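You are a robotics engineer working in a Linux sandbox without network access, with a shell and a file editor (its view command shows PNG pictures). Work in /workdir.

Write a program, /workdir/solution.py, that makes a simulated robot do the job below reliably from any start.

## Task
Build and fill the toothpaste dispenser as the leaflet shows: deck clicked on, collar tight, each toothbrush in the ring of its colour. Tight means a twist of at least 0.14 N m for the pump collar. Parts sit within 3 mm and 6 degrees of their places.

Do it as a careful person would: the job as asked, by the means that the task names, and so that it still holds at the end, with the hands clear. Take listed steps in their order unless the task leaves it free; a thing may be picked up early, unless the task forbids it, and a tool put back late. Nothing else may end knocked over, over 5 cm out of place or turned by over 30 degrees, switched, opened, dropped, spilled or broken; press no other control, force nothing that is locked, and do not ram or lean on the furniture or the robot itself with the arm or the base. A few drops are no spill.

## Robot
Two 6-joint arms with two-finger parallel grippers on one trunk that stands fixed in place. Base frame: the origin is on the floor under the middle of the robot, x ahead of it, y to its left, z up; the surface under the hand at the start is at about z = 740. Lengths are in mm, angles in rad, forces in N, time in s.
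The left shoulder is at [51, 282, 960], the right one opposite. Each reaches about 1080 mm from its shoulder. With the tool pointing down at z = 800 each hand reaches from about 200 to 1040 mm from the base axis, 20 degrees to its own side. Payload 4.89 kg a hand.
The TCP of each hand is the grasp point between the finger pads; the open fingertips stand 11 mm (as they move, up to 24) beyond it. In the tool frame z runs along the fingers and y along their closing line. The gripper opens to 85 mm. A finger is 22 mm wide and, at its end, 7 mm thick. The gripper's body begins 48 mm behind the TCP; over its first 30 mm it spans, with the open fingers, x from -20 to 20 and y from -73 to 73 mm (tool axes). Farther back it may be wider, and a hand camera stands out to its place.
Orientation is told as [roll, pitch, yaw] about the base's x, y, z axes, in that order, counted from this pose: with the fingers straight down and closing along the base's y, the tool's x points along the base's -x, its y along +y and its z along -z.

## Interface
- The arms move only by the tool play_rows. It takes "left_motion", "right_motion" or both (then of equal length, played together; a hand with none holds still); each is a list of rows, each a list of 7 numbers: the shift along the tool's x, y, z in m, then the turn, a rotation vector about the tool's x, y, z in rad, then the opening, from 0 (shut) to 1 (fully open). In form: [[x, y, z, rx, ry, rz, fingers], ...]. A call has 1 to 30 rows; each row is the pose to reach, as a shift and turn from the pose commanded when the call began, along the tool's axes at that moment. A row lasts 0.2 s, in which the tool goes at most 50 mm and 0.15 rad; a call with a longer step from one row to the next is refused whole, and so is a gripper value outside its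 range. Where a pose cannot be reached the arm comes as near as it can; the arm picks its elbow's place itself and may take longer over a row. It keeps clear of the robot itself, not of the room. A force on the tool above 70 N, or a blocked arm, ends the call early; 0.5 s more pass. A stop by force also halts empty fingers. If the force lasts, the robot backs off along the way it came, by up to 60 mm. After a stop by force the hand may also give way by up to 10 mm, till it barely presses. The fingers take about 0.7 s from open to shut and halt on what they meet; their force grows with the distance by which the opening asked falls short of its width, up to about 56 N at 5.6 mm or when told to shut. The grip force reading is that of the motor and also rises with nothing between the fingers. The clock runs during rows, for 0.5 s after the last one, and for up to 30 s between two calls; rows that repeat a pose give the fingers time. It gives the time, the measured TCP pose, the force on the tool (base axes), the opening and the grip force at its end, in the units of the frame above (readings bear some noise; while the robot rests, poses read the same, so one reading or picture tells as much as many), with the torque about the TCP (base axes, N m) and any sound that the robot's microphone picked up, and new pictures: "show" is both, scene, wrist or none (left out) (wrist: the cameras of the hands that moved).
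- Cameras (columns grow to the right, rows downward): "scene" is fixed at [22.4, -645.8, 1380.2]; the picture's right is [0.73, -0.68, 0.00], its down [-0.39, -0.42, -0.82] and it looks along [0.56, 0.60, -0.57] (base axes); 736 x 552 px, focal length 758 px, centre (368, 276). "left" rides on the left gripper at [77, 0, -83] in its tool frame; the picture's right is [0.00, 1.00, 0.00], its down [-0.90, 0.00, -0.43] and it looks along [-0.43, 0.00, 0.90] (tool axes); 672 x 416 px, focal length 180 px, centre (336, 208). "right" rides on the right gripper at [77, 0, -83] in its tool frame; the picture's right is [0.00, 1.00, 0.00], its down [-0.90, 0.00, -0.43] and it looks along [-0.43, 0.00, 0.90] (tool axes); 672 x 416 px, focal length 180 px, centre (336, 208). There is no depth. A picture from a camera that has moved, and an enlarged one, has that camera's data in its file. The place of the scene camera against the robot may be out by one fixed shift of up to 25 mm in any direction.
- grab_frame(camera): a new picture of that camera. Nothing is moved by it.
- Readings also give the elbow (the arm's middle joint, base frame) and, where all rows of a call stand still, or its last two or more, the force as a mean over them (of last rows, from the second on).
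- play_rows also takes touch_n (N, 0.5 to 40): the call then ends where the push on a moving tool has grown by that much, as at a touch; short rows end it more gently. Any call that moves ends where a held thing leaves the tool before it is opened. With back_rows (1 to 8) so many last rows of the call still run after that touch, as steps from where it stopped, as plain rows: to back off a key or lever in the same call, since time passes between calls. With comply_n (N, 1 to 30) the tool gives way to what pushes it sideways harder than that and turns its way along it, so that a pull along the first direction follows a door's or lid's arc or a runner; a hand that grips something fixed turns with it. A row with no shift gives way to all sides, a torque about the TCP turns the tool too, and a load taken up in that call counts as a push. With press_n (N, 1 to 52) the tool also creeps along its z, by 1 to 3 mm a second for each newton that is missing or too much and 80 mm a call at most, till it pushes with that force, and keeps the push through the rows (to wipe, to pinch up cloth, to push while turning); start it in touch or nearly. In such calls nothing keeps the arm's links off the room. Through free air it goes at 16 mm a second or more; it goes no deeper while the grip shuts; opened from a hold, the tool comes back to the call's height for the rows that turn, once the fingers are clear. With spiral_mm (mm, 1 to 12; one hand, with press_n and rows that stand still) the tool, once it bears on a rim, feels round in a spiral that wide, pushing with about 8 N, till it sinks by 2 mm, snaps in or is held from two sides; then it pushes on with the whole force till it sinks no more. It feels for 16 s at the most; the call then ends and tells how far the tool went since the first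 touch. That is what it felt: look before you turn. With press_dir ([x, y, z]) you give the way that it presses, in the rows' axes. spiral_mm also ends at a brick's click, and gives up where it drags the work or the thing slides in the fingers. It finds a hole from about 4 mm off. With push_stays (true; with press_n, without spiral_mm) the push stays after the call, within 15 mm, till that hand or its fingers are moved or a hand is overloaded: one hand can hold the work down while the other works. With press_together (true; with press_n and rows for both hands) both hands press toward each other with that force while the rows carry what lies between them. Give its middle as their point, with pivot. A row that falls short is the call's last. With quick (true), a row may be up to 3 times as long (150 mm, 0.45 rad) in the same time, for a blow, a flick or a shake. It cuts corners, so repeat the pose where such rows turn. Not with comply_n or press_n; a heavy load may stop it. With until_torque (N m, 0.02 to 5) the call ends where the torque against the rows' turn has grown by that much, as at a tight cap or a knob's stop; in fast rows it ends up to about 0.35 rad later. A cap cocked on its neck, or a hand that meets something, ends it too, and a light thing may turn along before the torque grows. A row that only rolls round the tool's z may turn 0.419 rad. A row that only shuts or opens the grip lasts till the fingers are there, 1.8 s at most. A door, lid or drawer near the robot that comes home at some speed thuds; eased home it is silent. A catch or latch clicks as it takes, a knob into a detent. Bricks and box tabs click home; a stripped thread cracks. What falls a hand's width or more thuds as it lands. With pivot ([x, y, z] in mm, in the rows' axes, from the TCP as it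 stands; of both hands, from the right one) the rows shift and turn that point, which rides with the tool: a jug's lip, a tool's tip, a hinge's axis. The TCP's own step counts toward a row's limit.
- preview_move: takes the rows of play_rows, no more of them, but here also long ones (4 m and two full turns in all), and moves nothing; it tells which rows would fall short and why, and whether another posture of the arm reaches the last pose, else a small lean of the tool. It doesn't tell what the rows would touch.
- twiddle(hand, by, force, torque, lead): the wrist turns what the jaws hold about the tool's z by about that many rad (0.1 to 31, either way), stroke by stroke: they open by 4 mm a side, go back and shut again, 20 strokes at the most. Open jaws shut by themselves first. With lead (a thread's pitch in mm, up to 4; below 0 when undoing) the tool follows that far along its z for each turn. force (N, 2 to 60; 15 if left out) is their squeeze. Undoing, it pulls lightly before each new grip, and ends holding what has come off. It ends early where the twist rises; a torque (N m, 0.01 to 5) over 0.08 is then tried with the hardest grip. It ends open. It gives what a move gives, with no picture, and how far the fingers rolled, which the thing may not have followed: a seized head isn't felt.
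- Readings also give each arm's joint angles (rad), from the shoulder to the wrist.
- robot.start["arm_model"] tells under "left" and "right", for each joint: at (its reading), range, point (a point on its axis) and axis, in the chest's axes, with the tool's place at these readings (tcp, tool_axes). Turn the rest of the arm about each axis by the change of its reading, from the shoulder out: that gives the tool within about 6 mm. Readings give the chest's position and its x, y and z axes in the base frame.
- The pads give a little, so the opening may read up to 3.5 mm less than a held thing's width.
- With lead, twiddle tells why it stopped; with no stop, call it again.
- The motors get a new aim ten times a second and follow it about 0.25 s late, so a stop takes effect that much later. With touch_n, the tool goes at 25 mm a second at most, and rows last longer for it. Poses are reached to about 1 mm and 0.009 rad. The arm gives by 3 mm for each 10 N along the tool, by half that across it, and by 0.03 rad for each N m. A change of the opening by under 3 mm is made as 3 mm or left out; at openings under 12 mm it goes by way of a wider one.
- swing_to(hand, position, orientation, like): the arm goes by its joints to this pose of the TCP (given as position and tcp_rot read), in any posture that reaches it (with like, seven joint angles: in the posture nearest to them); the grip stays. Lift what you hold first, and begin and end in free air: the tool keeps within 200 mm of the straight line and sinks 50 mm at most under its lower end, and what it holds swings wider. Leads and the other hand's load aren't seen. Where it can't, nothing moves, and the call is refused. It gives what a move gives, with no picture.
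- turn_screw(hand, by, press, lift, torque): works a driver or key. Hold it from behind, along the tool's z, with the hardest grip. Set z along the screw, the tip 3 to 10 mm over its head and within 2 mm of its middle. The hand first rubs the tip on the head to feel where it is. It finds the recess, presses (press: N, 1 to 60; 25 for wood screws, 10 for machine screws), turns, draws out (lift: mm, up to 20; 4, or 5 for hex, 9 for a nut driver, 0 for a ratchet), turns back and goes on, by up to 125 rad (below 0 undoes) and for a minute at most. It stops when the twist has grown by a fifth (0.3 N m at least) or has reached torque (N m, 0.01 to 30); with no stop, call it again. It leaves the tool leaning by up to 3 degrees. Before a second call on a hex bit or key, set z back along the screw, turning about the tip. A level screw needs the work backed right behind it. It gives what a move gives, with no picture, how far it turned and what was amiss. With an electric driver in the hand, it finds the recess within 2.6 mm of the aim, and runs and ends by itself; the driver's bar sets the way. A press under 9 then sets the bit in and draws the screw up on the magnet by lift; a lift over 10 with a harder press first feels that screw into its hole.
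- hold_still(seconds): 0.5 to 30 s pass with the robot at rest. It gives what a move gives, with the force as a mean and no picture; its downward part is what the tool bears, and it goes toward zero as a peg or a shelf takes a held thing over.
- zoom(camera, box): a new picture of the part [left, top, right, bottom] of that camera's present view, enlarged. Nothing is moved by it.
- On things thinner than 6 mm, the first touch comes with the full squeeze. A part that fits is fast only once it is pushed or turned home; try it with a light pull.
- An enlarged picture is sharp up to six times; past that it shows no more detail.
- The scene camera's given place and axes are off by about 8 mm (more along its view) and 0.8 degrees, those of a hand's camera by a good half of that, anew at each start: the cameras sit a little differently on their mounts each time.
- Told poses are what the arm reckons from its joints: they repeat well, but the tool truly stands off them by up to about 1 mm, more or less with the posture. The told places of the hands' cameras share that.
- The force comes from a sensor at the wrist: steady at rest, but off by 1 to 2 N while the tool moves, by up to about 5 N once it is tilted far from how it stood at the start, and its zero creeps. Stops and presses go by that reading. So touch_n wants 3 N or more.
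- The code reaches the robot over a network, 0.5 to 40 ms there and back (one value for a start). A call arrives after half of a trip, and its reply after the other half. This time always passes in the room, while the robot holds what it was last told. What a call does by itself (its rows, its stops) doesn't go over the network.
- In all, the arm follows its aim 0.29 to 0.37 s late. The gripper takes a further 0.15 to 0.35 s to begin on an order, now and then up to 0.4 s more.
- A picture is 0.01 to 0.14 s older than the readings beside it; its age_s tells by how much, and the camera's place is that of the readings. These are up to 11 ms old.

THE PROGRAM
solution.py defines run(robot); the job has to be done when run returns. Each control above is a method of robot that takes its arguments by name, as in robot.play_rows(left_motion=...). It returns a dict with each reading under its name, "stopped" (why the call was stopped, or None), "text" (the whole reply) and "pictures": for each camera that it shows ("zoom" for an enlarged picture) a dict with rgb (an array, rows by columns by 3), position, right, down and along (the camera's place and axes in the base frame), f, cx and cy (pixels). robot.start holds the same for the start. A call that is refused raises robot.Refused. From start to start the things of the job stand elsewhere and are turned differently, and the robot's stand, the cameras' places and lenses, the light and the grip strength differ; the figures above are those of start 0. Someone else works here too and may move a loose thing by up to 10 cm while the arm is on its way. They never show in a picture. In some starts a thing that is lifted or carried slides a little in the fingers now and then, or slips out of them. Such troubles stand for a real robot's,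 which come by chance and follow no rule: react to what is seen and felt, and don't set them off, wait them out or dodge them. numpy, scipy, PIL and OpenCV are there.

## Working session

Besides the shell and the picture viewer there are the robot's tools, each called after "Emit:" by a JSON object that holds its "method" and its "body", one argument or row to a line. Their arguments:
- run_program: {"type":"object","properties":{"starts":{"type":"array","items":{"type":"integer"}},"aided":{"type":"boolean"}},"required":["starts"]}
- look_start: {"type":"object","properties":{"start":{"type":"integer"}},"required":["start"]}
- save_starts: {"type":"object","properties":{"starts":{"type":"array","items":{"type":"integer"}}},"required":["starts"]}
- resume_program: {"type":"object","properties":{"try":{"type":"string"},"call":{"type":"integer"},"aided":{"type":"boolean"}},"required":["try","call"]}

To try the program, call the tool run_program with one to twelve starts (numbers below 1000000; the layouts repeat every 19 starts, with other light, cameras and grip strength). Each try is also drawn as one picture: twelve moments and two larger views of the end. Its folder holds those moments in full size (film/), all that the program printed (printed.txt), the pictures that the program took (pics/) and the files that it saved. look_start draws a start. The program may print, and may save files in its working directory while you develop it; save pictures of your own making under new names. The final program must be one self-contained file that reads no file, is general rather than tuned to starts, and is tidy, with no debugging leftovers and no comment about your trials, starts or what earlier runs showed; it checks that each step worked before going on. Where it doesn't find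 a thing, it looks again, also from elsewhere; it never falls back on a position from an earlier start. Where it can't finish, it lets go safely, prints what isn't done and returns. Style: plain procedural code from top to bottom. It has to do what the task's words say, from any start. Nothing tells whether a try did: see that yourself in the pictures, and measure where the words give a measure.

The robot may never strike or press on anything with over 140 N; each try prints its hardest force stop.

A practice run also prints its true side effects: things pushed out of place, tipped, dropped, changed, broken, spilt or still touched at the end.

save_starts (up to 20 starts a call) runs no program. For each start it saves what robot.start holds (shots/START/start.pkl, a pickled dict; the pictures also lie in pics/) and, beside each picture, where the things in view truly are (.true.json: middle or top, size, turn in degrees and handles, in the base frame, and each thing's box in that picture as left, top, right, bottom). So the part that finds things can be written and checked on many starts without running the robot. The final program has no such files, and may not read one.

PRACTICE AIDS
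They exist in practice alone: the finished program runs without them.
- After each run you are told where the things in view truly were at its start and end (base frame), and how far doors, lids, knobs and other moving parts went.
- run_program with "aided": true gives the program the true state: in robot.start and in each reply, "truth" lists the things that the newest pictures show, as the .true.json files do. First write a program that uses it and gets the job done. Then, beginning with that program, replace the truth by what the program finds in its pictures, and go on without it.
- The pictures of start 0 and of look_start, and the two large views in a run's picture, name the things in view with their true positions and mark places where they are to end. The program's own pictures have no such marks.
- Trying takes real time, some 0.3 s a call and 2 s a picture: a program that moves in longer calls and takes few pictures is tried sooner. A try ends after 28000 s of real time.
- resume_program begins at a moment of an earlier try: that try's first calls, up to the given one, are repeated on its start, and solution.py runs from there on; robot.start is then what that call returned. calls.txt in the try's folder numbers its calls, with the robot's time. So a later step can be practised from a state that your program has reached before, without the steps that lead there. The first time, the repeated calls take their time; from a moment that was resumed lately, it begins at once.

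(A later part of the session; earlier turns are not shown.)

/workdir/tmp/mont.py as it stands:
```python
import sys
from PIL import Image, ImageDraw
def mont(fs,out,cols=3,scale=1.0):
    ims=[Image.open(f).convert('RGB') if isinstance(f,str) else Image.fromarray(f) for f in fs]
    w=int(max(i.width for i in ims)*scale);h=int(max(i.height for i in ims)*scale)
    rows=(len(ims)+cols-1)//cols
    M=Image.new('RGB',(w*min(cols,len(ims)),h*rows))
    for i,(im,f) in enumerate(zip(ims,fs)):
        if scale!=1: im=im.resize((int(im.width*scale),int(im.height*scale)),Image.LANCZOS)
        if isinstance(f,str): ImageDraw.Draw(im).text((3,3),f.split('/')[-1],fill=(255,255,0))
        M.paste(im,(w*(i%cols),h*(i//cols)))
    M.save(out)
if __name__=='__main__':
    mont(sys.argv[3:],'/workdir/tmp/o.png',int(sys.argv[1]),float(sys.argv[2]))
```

View /workdir/tmp/o.png

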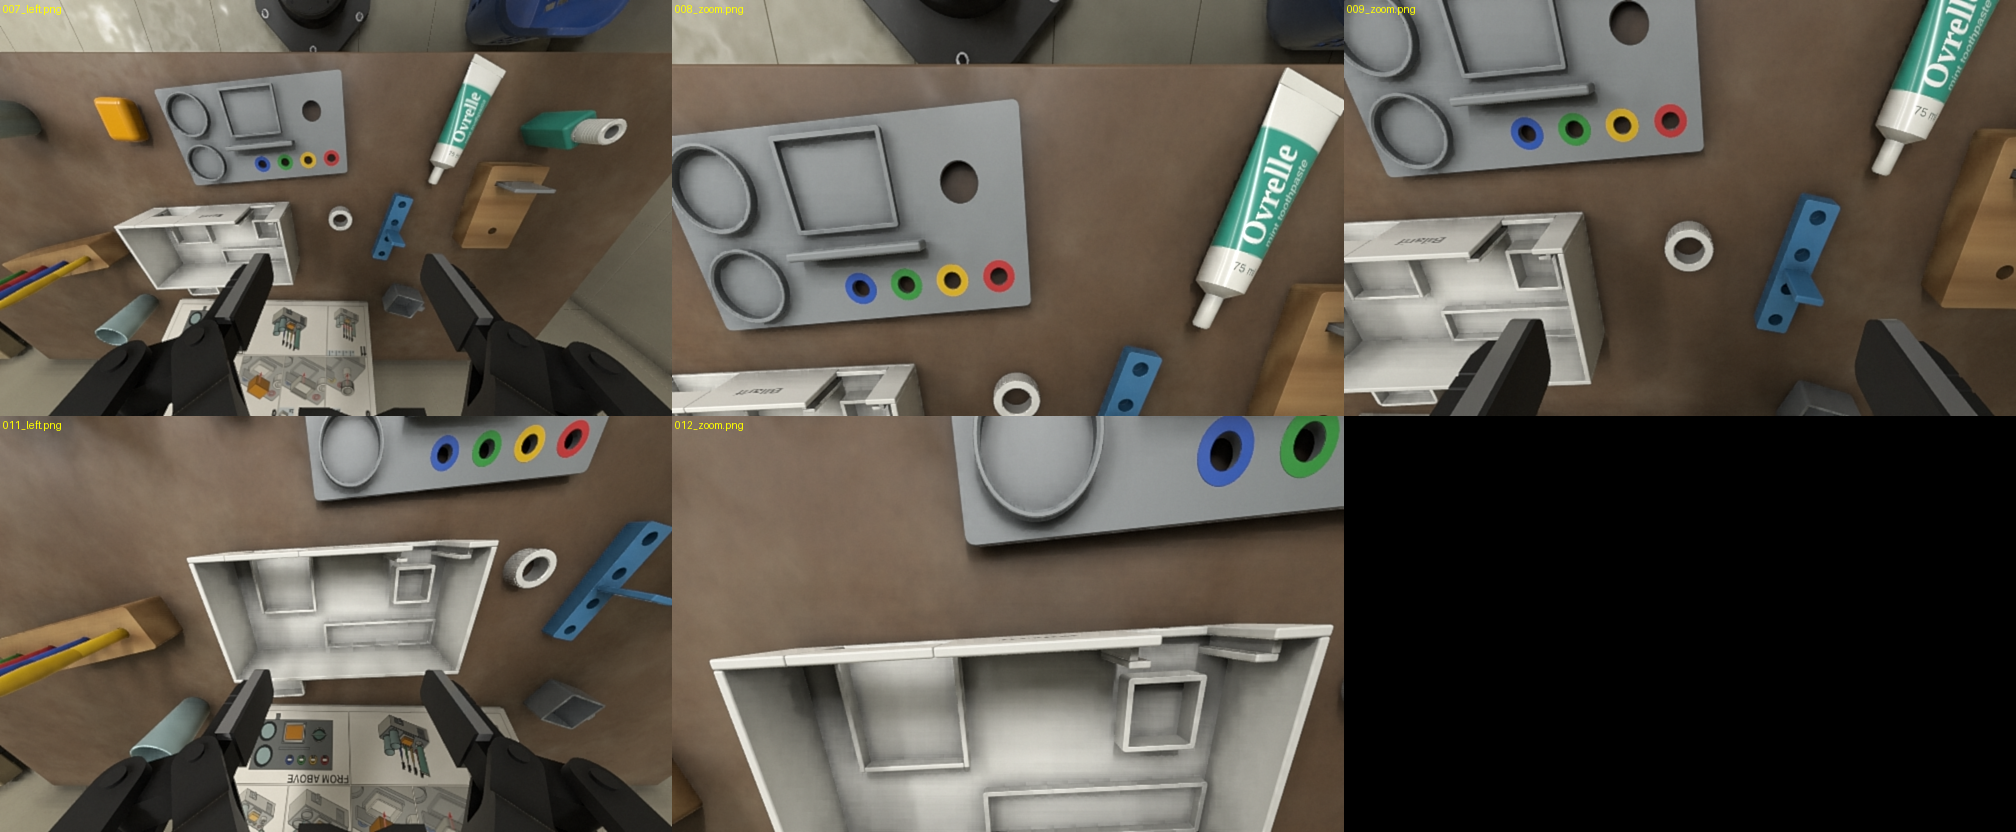

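```bash
cd /workdir; mkdir -p dev; cat > dev/lib0.py <<'E'
import numpy as np, pickle
from scipy.spatial.transform import Rotation as Rot
R0=np.diag([-1.,1,-1])
S={}
def pose(h,r=None):
    r=r or S['r']
    T=np.eye(4);T[:3,:3]=Rot.from_euler('xyz',r[h+'_tcp_rot']).as_matrix()@R0;T[:3,3]=r[h+'_position'];return T
def mk(p,yaw=0,pitch=0,roll=0):
    T=np.eye(4);T[:3,:3]=Rot.from_euler('xyz',[roll,pitch,yaw],degrees=True).as_matrix()@R0;T[:3,3]=p;return T
def ik(h,T):
    s=1 if h=='left' else -1
    z=T[:3,2];W=T[:3,3]-242*z-np.array([60,420*s,960])
    d=np.hypot(W[0],W[1])
    if d<200: return None
    ph=np.arctan2(W[1],W[0])+s*np.arcsin(134/d)
    e=np.array([np.cos(ph),np.sin(ph),0]);n=np.array([-e[1],e[0],0])
    a=np.cross(z,n);a/=np.linalg.norm(a)
    P=W-100*a;r=P@e;L=np.hypot(r,P[2])
    c=(L*L-425**2-392**2)/(2*425*392)
    if c>0.98: return None
    q3=np.arccos(c);q1=np.arctan2(r,P[2])-np.arctan2(392*np.sin(q3),425+392*c)
    q4=q1+q3+np.pi/2-np.arctan2(a@e,a[2])
    q5=np.arccos(-s*z@n)
    x=-T[:3,0];q6=s*np.arctan2(np.cross(a,x)@-z,a@x)
    return np.array([-s*ph,q1,0,q3,q4,q5,q6])
def line(h,T,op=None,step=45,**kw):
    robot=S['robot']
    if op is None: op=S['op'][h]
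    S['op'][h]=op
    A=pose(h);qa=ik(h,A);qb=ik(h,T)
    if qa is not None and qb is not None and abs(qa[6]-qb[6])>2.2:
        s=1 if h=='left' else -1
        M=A.copy();M[:3,:3]=A[:3,:3]@Rot.from_rotvec([0,0,-s*np.sign(qb[6]-qa[6])*2.0]).as_matrix()
        line(h,M,op);return line(h,T,op,step,**kw)
    D=np.linalg.inv(A)@T
    rv=Rot.from_matrix(D[:3,:3]).as_rotvec()
    n=min(29,int(max(np.linalg.norm(D[:3,3])/step,np.linalg.norm(rv)/0.14))+1)
    rows=[[*(D[:3,3]*k/n/1000),*(rv*k/n),op] for k in list(range(1,n+1))+[n]]
    S['r']=r=robot.play_rows(**{h+'_motion':[[float(v) for v in w] for w in rows]},**kw)
    if r['stopped']: print('STOP',r['stopped'])
    return r
def cam(T):
    c=np.array([[0,1,0],[-0.9029,0,-0.4299],[-0.4299,0,0.9029]])
    return T[:3,3]+T[:3,:3]@[77,0,-84], c@T[:3,:3].T
def zoom(h,P,tag):
    o,Rm=cam(pose(h))
    Q=(np.array(P)-o)@Rm.T;uv=179.7*Q[:,:2]/Q[:,2:]+[336,208]
    lo=np.maximum(uv.min(0),0);hi=np.minimum(uv.max(0),[672,416])
    p=S['robot'].zoom(camera=h,box=[int(lo[0]),int(lo[1]),int(hi[0]),int(hi[1])])['pictures']['zoom']
    p=dict(p);p.update(tag=tag,hand=h,tool=pose(h),width=S['r'][h+'_gripper_width'],q=S['r'][h+'_joint angles']);S['pics'].append(p);return p
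def ball(c,r): 
    return [np.array(c)+np.array([a,b,d])*r for a in(-1,1) for b in(-1,1) for d in (-1,1)]
def init(robot):
    S.update(robot=robot,r=robot.start,op={'left':1,'right':1},pics=[])
E
cat > solution.py <<'E'
import sys; sys.path.insert(0,'/workdir/dev')
from lib0 import *
def run(robot):
    init(robot)
    for h in ('left','right'): print(ik(h,pose(h)).round(3),robot.start[h+'_joint angles'])
    tr=robot.start['truth']
    def views(h,names,safe):
      for t in tr:
        if t['name'] not in names: continue
        c=np.array(t['centre']);sz=np.array(t['size']);big=sz.max()>200
        Rm=Rot.from_euler('z',t['yaw'],degrees=True).as_matrix()
        if t['tilt']>45: sz=np.array([120,120,30])
        P=[c+Rm@(np.array([a,b,d])*(sz/2+6)) for a in(-1,1) for b in(-1,1) for d in (-1,1)]
        vs=[(t['yaw']+90,0,0),(t['yaw']-90,0,0)]+[(t['yaw']+a,-20,25) for a in (20,110,200,290)]
        Ts=[]
        for yaw,pitch,off in vs:
            T=mk([0,0,0],yaw,pitch)
            d=(210 if big else 170) if off==0 else (260 if big else 230)
            ray=np.array([-np.sin(np.radians(off)),0,np.cos(np.radians(off))])
            T[:3,3]=c-T[:3,:3]@(np.array([77,0,-84])+d*ray)
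            q=ik(h,T)
            if q is None or abs(q[6])>2.9: continue
            back=T[:3,3]-242*T[:3,2]
            if max(T[0,3],back[0]-40,cam(T)[0][0])>880 and -330<T[1,3]<230: continue
            pts=np.array([T[:3,3],cam(T)[0]])
            if min(np.linalg.norm(pts[:,:2]-b,axis=1).min() for b in ([696,-331],[712,-396],[728,-462]))<100: continue
            if T[2,3]<835: T[2,3]=835
            Ts.append((q[6],T))
        for _,T in sorted(Ts,key=lambda a:a[0]):
            A=pose(h);A[2,3]=max(A[2,3],safe);line(h,A)
            B=T.copy();B[2,3]=max(B[2,3],safe);line(h,B);r=line(h,T)
            print(t['name'],(ik(h,pose(h))-r[h+'_joint angles']).round(3),(pose(h)-T)[:3,3].round(1))
            zoom(h,P,t['name'])
    line('right',mk([450,-600,1050]))
    views('left',['dispenser case','top deck','brush rest','paste pump','push paddle','floss drawer','mint toothpaste','pump collar'],900)
    A=pose('left');A[2,3]=1000;line('left',A);line('left',mk([450,600,1050]))
    views('right',['dispenser case','top deck','small beaker','soap holder','amber soap'],970)
    pickle.dump(S['pics'],open('data.pkl','wb'))
    print(' '*3000)
E
```

```text
(no output)
```

Emit:
{"method": "run_program", "body": {
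  "starts": [1],
  "aided": true
}}

```text
start 1: the program ran to its end; ended at 398 s after 280 calls; force stops 0; side effects: none; picture: runs/006_start1/film.png
truly, at the start (base frame, mm): dispenser case middle [678.0, -99.0, 771.0], turned -87.0 degrees; brush rest middle [657.0, 189.0, 767.0], turned 168.0 degrees; paste pump middle [496.0, 372.0, 781.0], turned 129.0 degrees; push paddle middle [567.0, 349.0, 772.0], turned -91.0 degrees; floss drawer middle [837.0, 244.0, 755.0], turned 159.0 degrees; mint toothpaste middle [496.0, 258.0, 753.0], turned -108.0 degrees; red toothbrush middle [717.0, -418.0, 837.0], turned -76.0 degrees; yellow toothbrush middle [696.0, -331.0, 837.0], turned -76.0 degrees; green toothbrush middle [728.0, -462.0, 837.0], turned -76.0 degrees; blue toothbrush middle [706.0, -375.0, 837.0], turned -76.0 degrees; small beaker middle [484.0, -341.0, 779.0], turned -179.0 degrees; small beaker middle [855.0, -331.0, 779.0], turned -43.0 degrees; soap holder middle [792.0, -183.0, 748.0], turned -86.0 degrees; amber soap middle [486.0, -191.0, 752.0], turned 178.0 degrees; top deck middle [503.0, -13.0, 756.0], turned -85.0 degrees; pump collar middle [636.0, 101.0, 748.0], turned -84.0 degrees
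truly, at the end (base frame, mm): dispenser case middle [678.0, -99.0, 771.0], turned -87.0 degrees; brush rest middle [657.0, 189.0, 767.0], turned 168.0 degrees; paste pump middle [496.0, 372.0, 781.0], turned 129.0 degrees; push paddle middle [567.0, 349.0, 772.0], turned -91.0 degrees; floss drawer middle [837.0, 244.0, 755.0], turned 159.0 degrees; mint toothpaste middle [496.0, 258.0, 753.0], turned -108.0 degrees; red toothbrush middle [717.0, -418.0, 837.0], turned -76.0 degrees; yellow toothbrush middle [696.0, -331.0, 837.0], turned -76.0 degrees; green toothbrush middle [728.0, -462.0, 837.0], turned -76.0 degrees; blue toothbrush middle [706.0, -375.0, 837.0], turned -76.0 degrees; small beaker middle [484.0, -341.0, 779.0], turned -179.0 degrees; small beaker middle [855.0, -331.0, 779.0], turned -43.0 degrees; soap holder middle [792.0, -183.0, 748.0], turned -86.0 degrees; amber soap middle [486.0, -191.0, 752.0], turned 178.0 degrees; top deck middle [503.0, -13.0, 756.0], turned -85.0 degrees; pump collar middle [636.0, 101.0, 748.0], turned -84.0 degrees
```

```bash
cd /workdir; cut -c1-200 runs/006_start1/printed.txt | awk 'NR<4||NR%6==0'; cat > tmp/sh.py <<'E'
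import sys,pickle;sys.path.insert(0,'/workdir/tmp')
from mont import mont
import cv2
D=pickle.load(open(sys.argv[1]+'/data.pkl','rb'))
ims=[]
for i,p in enumerate(D):
    if any(a in p['tag'] for a in sys.argv[4:]):
        im=p['rgb'].copy();cv2.putText(im,str(i),(5,20),0,0.7,(255,255,0),2);ims.append(im)
mont(ims,'/workdir/tmp/o.png',int(sys.argv[2]),float(sys.argv[3]))
E
python3 tmp/sh.py runs/006_start1 3 1 case
```

```text
[0.149 0.17  0.    1.527 1.697 1.571 0.149] [0.148, 0.171, 0.0, 1.525, 1.696, 1.571, 0.148]
[-0.138  0.176  0.     1.677  1.855  1.573 -0.139] [-0.138, 0.176, 0.0, 1.677, 1.855, 1.574, -0.14]
dispenser case [ 0.001 -0.001  0.    -0.    -0.002 -0.001 -0.001] [ 0.5 -0.2  0.3]
dispenser case [ 0.     0.001  0.    -0.002 -0.002  0.     0.   ] [0.3 0.8 0.1]
brush rest [ 0.    -0.     0.     0.001  0.002  0.001 -0.001] [0.3 1.1 0.3]
paste pump [ 0.001 -0.     0.     0.     0.001  0.001  0.   ] [-0.1  0.1  0.1]
floss drawer [ 0.001  0.     0.     0.001 -0.     0.001 -0.002] [-0.6  0.4  0.1]
mint toothpaste [ 0.    -0.     0.     0.001 -0.    -0.001  0.001] [-0.4 -0.1 -0.2]
top deck [ 0.001  0.     0.     0.    -0.002  0.    -0.001] [-0.2 -0.9  0. ]
pump collar [ 0.    -0.     0.    -0.    -0.    -0.001 -0.001] [ 0.6 -0.1 -0.4]
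dispenser case [-0.     0.     0.     0.001  0.     0.001 -0.001] [-0.7 -0.1  0.1]
soap holder [-0.    -0.     0.    -0.    -0.001 -0.001  0.   ] [0.5 0.5 0.1]
amber soap [-0.001 -0.     0.    -0.    -0.    -0.    -0.001] [-0.5 -0.   0.1]
top deck [ 0.    -0.001  0.     0.     0.001 -0.001  0.001] [-0.2 -0.5 -0.4]
```

View /workdir/tmp/o.png

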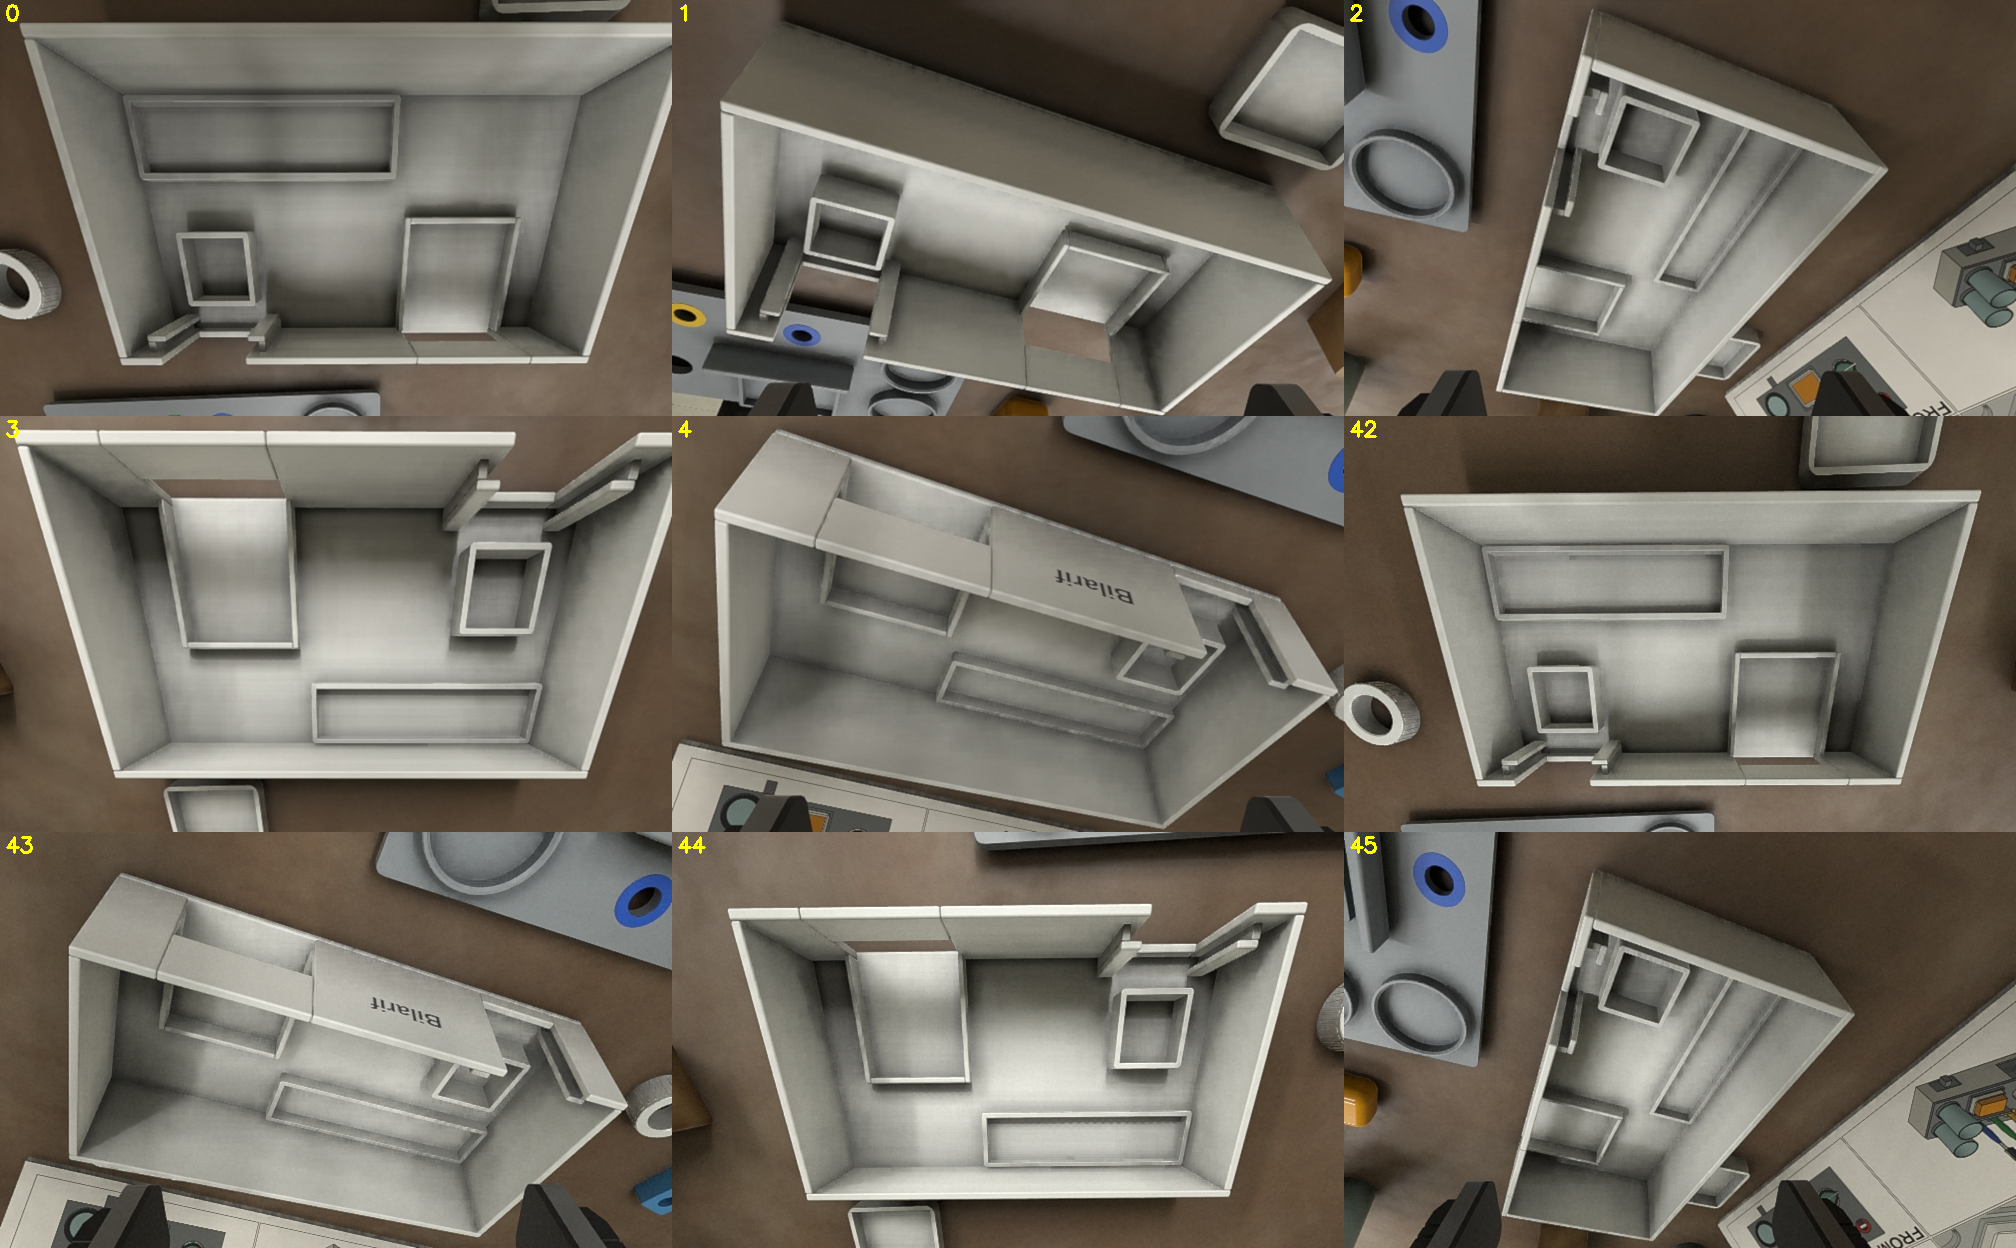

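```bash
cd /workdir; python3 tmp/sh.py runs/006_start1 5 0.62 rest pump paddle drawer paste; cp tmp/o.png tmp/o1.png;  python3 tmp/sh.py runs/006_start1 5 0.62 deck soap beaker
```

```text
(no output)
```

View /workdir/tmp/o1.png

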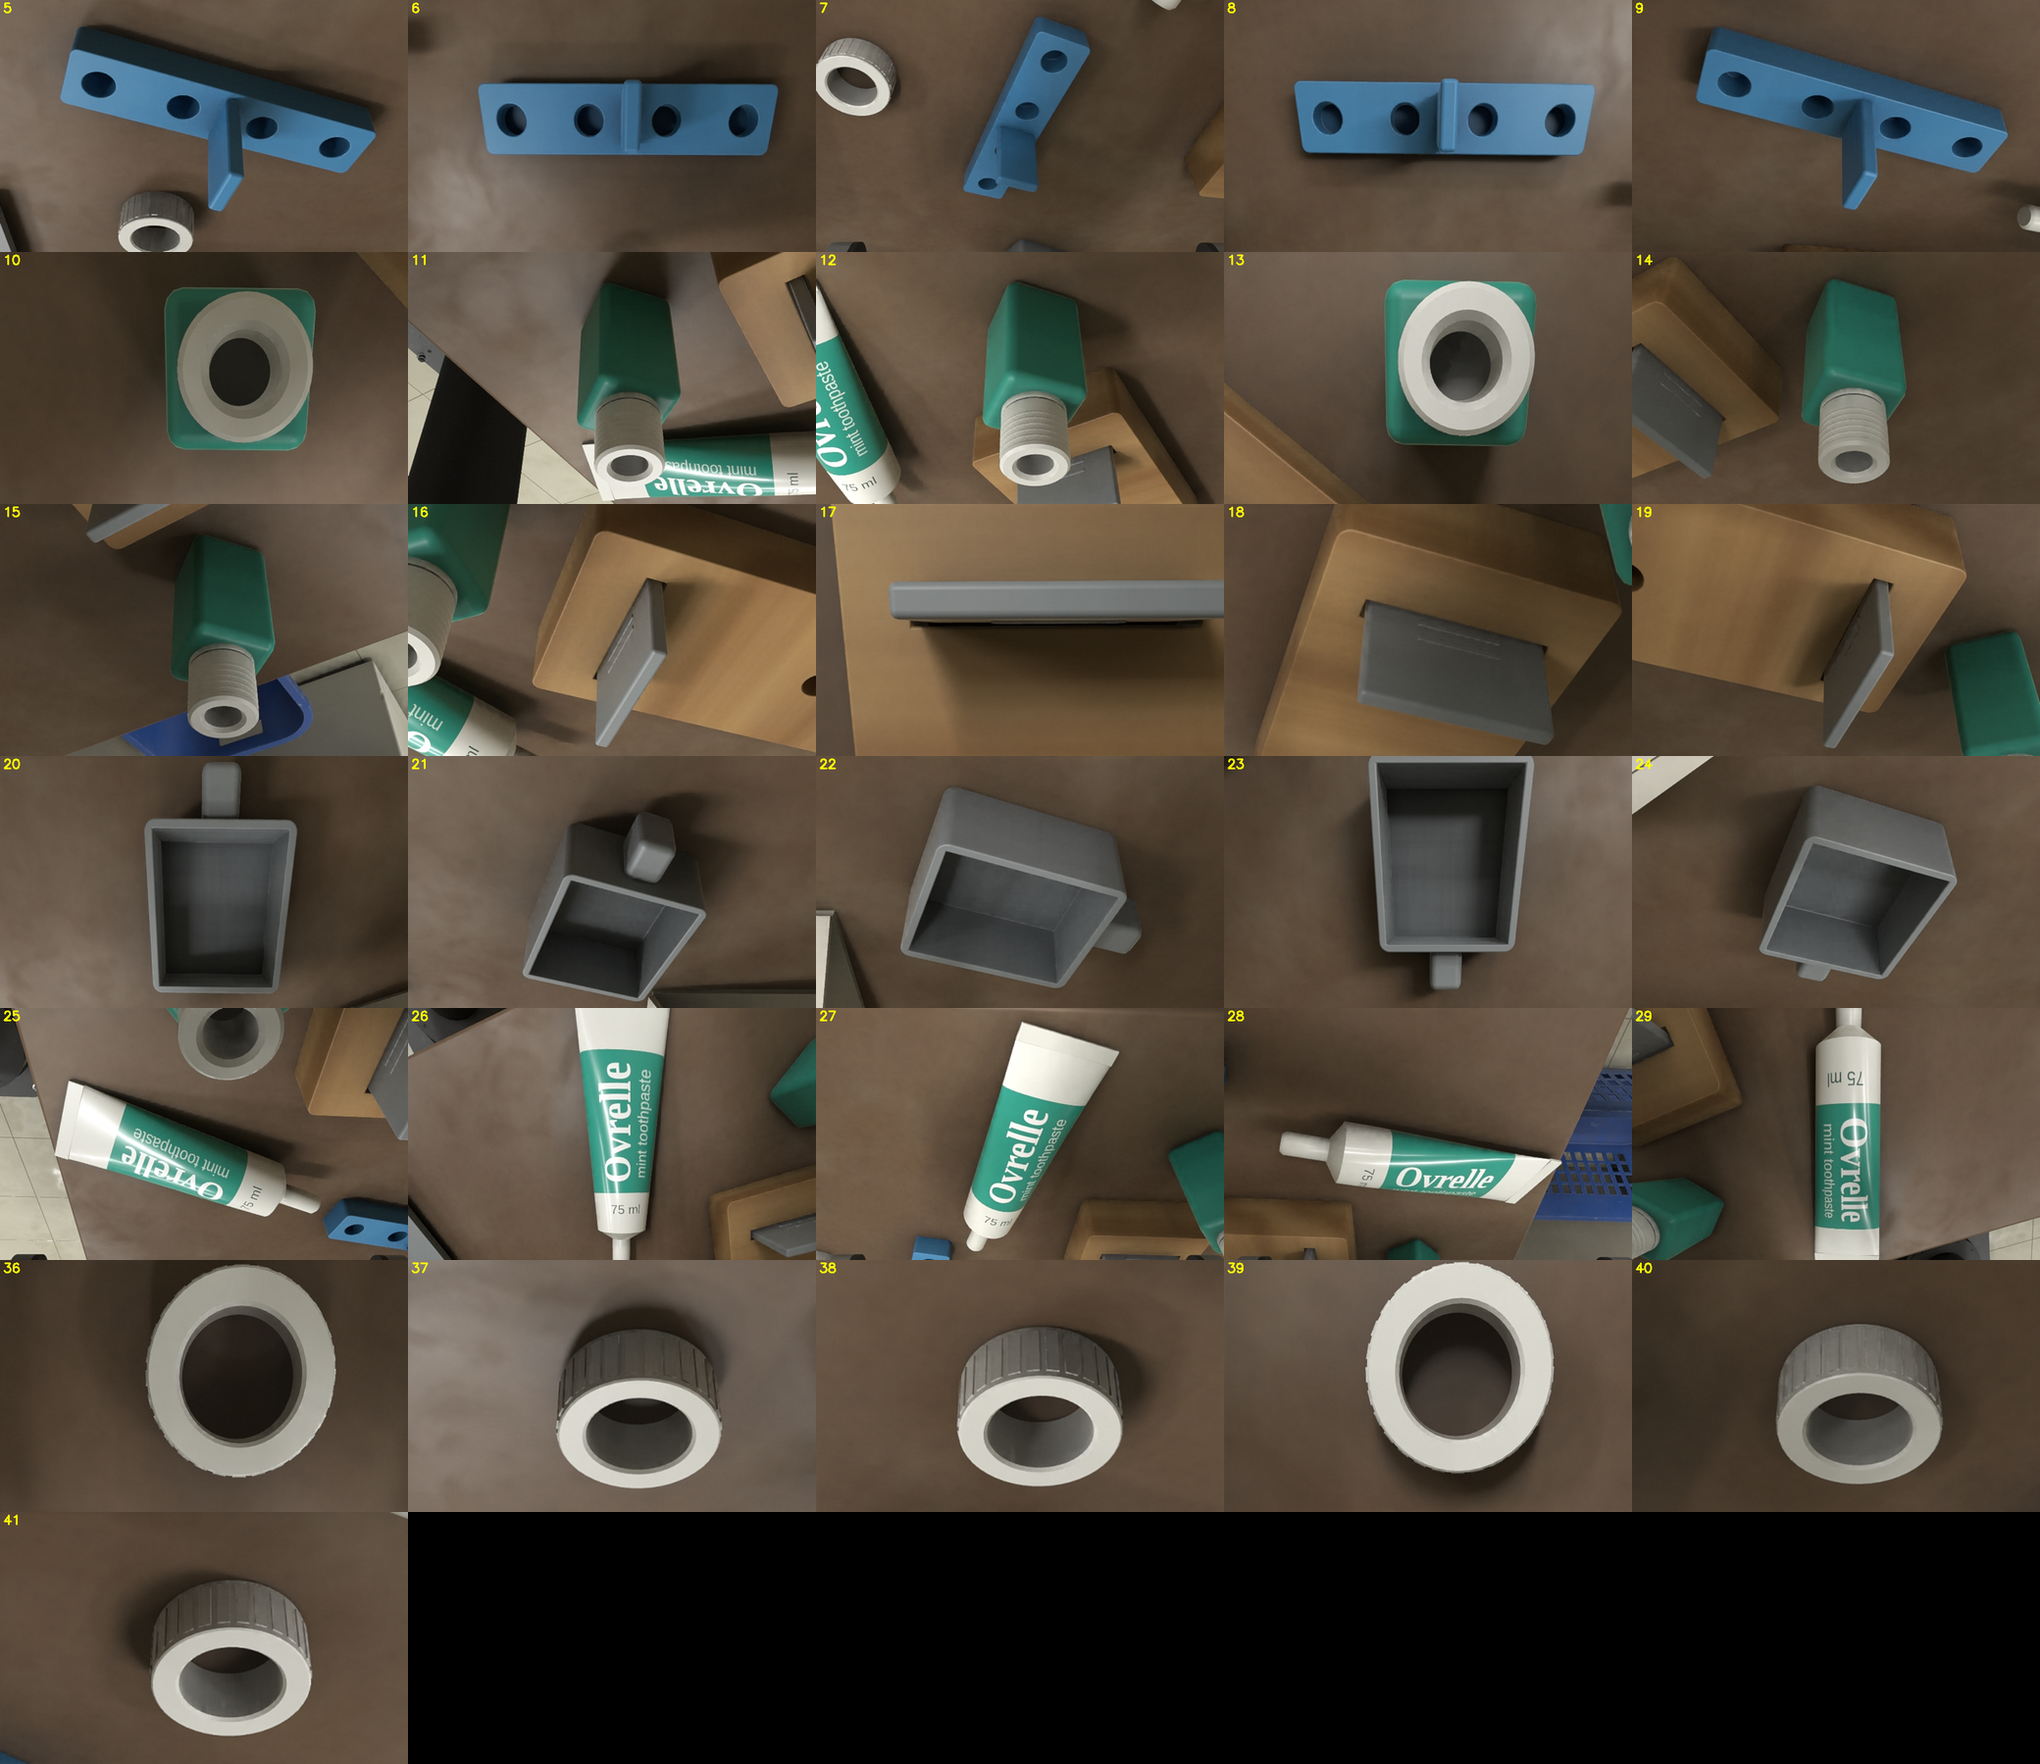

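View /workdir/tmp/o.png

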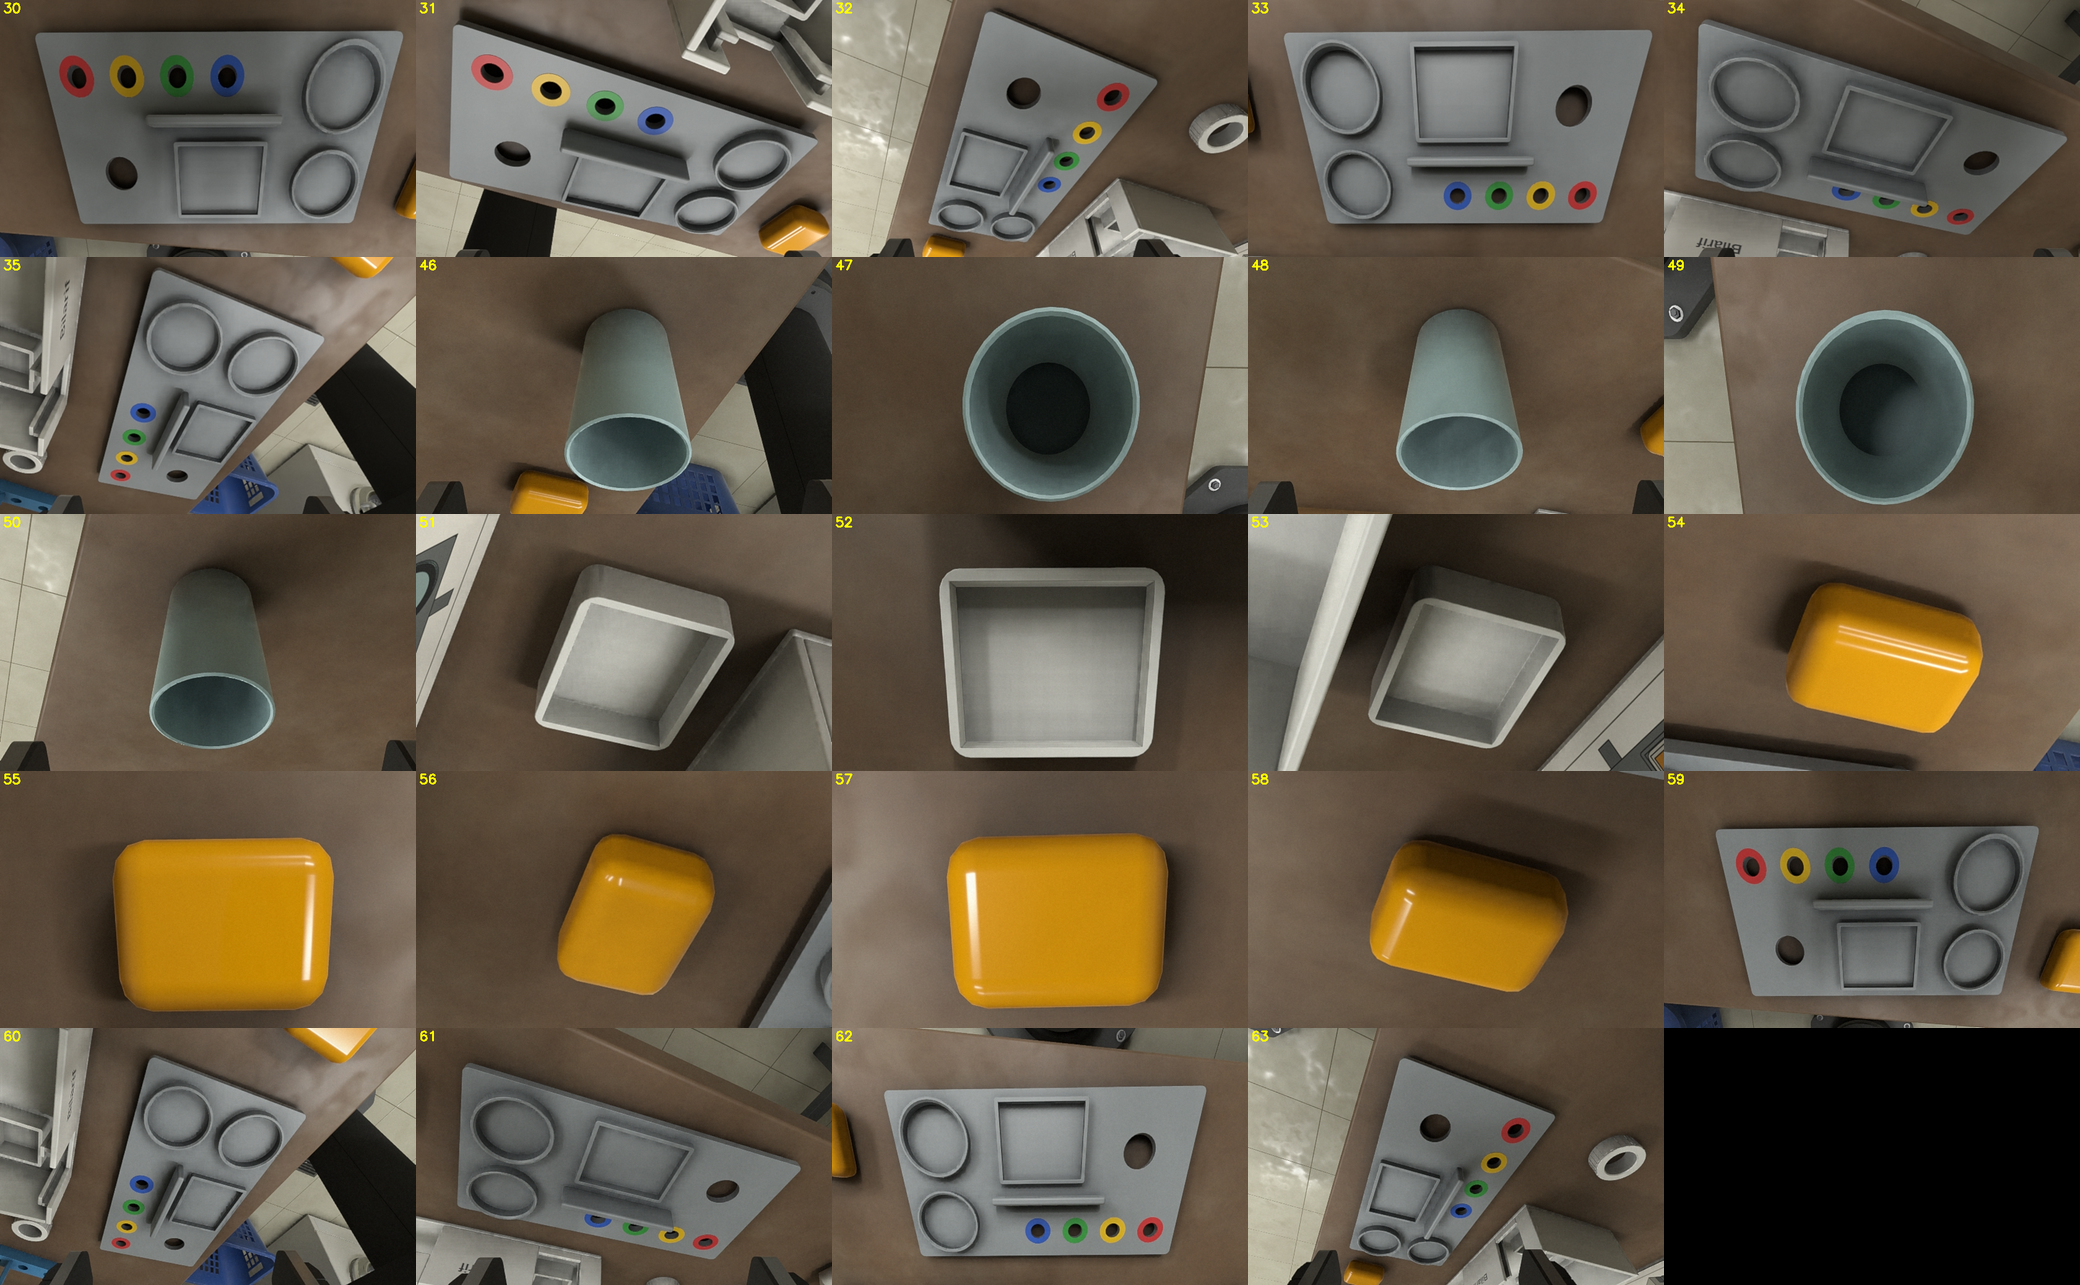

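```bash
cd /workdir; cat > dev/cal0.py <<'E'
import sys,pickle,cv2,numpy as np
from scipy.optimize import least_squares
from scipy.spatial.transform import Rotation as Rot
def camof(p,c):
    R=np.array([p['right'],p['down'],p['along']]).T
    return p['position']+R@c[:3], R@Rot.from_rotvec(c[3:6]).as_matrix(), p['f']*(1+(c[6] if len(c)>6 else 0))
def back(p,c,uv,z):
    o,R,f=camof(p,c)
    d=np.c_[(uv+0.5-[p['cx'],p['cy']])/f,np.ones(len(uv))]@R.T
    return o+d*((z-o[2])/d[:,2:])
def proj(p,c,P):
    o,R,f=camof(p,c);Q=(P-o)@R
    return f*Q[...,:2]/Q[...,2:]+[p['cx'],p['cy']]-0.5
if __name__=='__main__':
  D=pickle.load(open('runs/006_start1/data.pkl','rb'))
  out={}
  for h in ('left','right'):
    obs=[]
    for i,p in enumerate(D):
        if p['tag']!='top deck' or p['hand']!=h or i in(34,61): continue
        hsv=cv2.cvtColor(p['rgb'],cv2.COLOR_RGB2HSV).astype(int)
        for k,hh in enumerate((0,23,62,112)):
            m=((np.abs((hsv[...,0]-hh+90)%180-90)<(7 if k<2 else 12))&(hsv[...,1]>(80 if k else 100))).astype(np.uint8)
            a=np.radians(-85);c0=np.array([503,-13,750])+Rot.from_euler('z',a).apply([-96+34*k,40,0])
            u=proj(p,np.zeros(6),c0)
            cs=[c for c in cv2.findContours(m,cv2.RETR_EXTERNAL,cv2.CHAIN_APPROX_NONE)[0] if len(c)>30]
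            c=min(cs,key=lambda c:np.linalg.norm(c[:,0].mean(0)-u))
            if np.linalg.norm(c[:,0].mean(0)-u)<25: obs.append((p,k,c[:,0].astype(float),i))
    def res(x):
        r=[]
        for p,k,c,i in obs:
            P=back(p,x[:6],c,x[6])[:,:2]
            s=np.linalg.lstsq(np.c_[2*P,np.ones(len(P))],(P**2).sum(1),rcond=None)[0]
            r.append(s[:2]-x[7+2*k:9+2*k])
        return np.concatenate(r)
    s=least_squares(res,np.r_[np.zeros(6),750,np.tile([540,50],4)],loss='soft_l1',f_scale=0.3,x_scale='jac')
    np.set_printoptions(precision=3,suppress=True,linewidth=200)
    print(h,len(obs),s.x,np.std(s.fun),np.linalg.norm(np.diff(s.x[7:].reshape(4,2),axis=0),axis=1));print(s.fun.round(2))
    out[h]=s.x[:6]
  pickle.dump(out,open('dev/cal006.pkl','wb'))
E
python3 dev/cal0.py
cat > dev/rect.py <<'E'
import sys;sys.path.insert(0,'/workdir/dev')
from cal0 import *
def rect(p,c,O,U,V,ur,vr,s,step=10):
    us=np.arange(ur[0],ur[1],1/s);vs=np.arange(vr[1],vr[0],-1/s)
    P=np.array(O)+us[None,:,None]*np.array(U)+vs[:,None,None]*np.array(V)
    uv=proj(p,c,P).astype(np.float32)
    im=cv2.remap(p['rgb'],uv[...,0],uv[...,1],cv2.INTER_CUBIC)
    im=(255*(im/255.)**0.75).astype(np.uint8)
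    for u in range(int(np.ceil(ur[0]/step))*step,int(ur[1]),step):
        x=int(round((u-ur[0])*s));cv2.putText(im,str(u),(x-8,10),0,0.35,(255,255,0),1)
        for v in range(int(np.ceil(vr[0]/step))*step,int(vr[1]),step):
            y=int(round((vr[1]-v)*s));cv2.drawMarker(im,(x,y),(255,0,0),cv2.MARKER_CROSS,4);cv2.putText(im,str(v),(0,y+3),0,0.35,(255,255,0),1)
    return im
def frame(x,y,yaw):
    a=np.radians(yaw);return np.array([x,y,740.]),np.array([np.cos(a),np.sin(a),0]),np.array([-np.sin(a),np.cos(a),0]),np.array([0,0,1.])
E
```

```text
left 16 [ -7.138  -2.403  12.907  -0.002   0.001   0.002 754.495 534.189  87.627 537.113  53.532 540.135  19.412 543.094 -14.704] 0.05371539667524856 [34.221 34.254 34.244]
[-0.   -0.07  0.04 -0.03  0.02  0.03  0.04  0.11  0.03  0.02 -0.04 -0.08 -0.05 -0.08  0.03 -0.05 -0.06  0.06 -0.04  0.09  0.04 -0.01  0.01 -0.05 -0.04 -0.03 -0.1   0.06  0.03  0.01  0.08  0.04]
right 16 [ -2.975 -12.413  19.555   0.005  -0.005   0.008 736.867 533.672  81.044 536.464  48.827 539.326  16.62  542.15  -15.583] 0.03880991302327755 [32.337 32.334 32.327]
[ 0.   -0.01  0.02  0.01 -0.02 -0.02  0.01 -0.02  0.03 -0.04 -0.1   0.11  0.04 -0.05  0.01  0.02 -0.    0.04  0.03 -0.05  0.01  0.01 -0.03 -0.03 -0.03  0.01  0.04 -0.07 -0.04  0.05  0.01  0.03]
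```

```bash
cd /workdir; sed -i 's/        return np.concatenate(r)/        r.append(10*(np.linalg.norm(np.diff(x[7:].reshape(4,2),axis=0),axis=1)-34));return np.concatenate(r)/' dev/cal0.py; python3 dev/cal0.py | grep -E "left|right"
cat > tmp/r1.py <<'E'
import sys;sys.path[:0]=['/workdir/dev','/workdir/tmp']
from rect import *
from mont import mont
D=pickle.load(open('runs/006_start1/data.pkl','rb'));C=pickle.load(open('dev/cal006.pkl','rb'))
O,X,Y,Z=frame(503,-13,-85)
ims=[rect(D[i],C[D[i]['hand']],O+Z*z,X,Y,(-125,125),(-70,70),4) for i,z in ((30,12),(33,12),(30,18),(33,18))]
mont(ims,'tmp/o.png',2)
E
python3 tmp/r1.py
```

```text
left 16 [ -2.319 -27.856  63.749  -0.007  -0.018  -0.011 720.158 530.059  80.144 532.809  46.265 535.57   12.38  538.444  46.245] 19.460370710885147 [33.991 33.997 33.987]
right 16 [  -3.041 -152.242  320.658    0.028    0.025    0.03   539.517  514.286   19.698  515.173  -14.287  516.101   19.692  516.999  -14.292] 10.801546427008995 [33.996 33.991 33.996]
```

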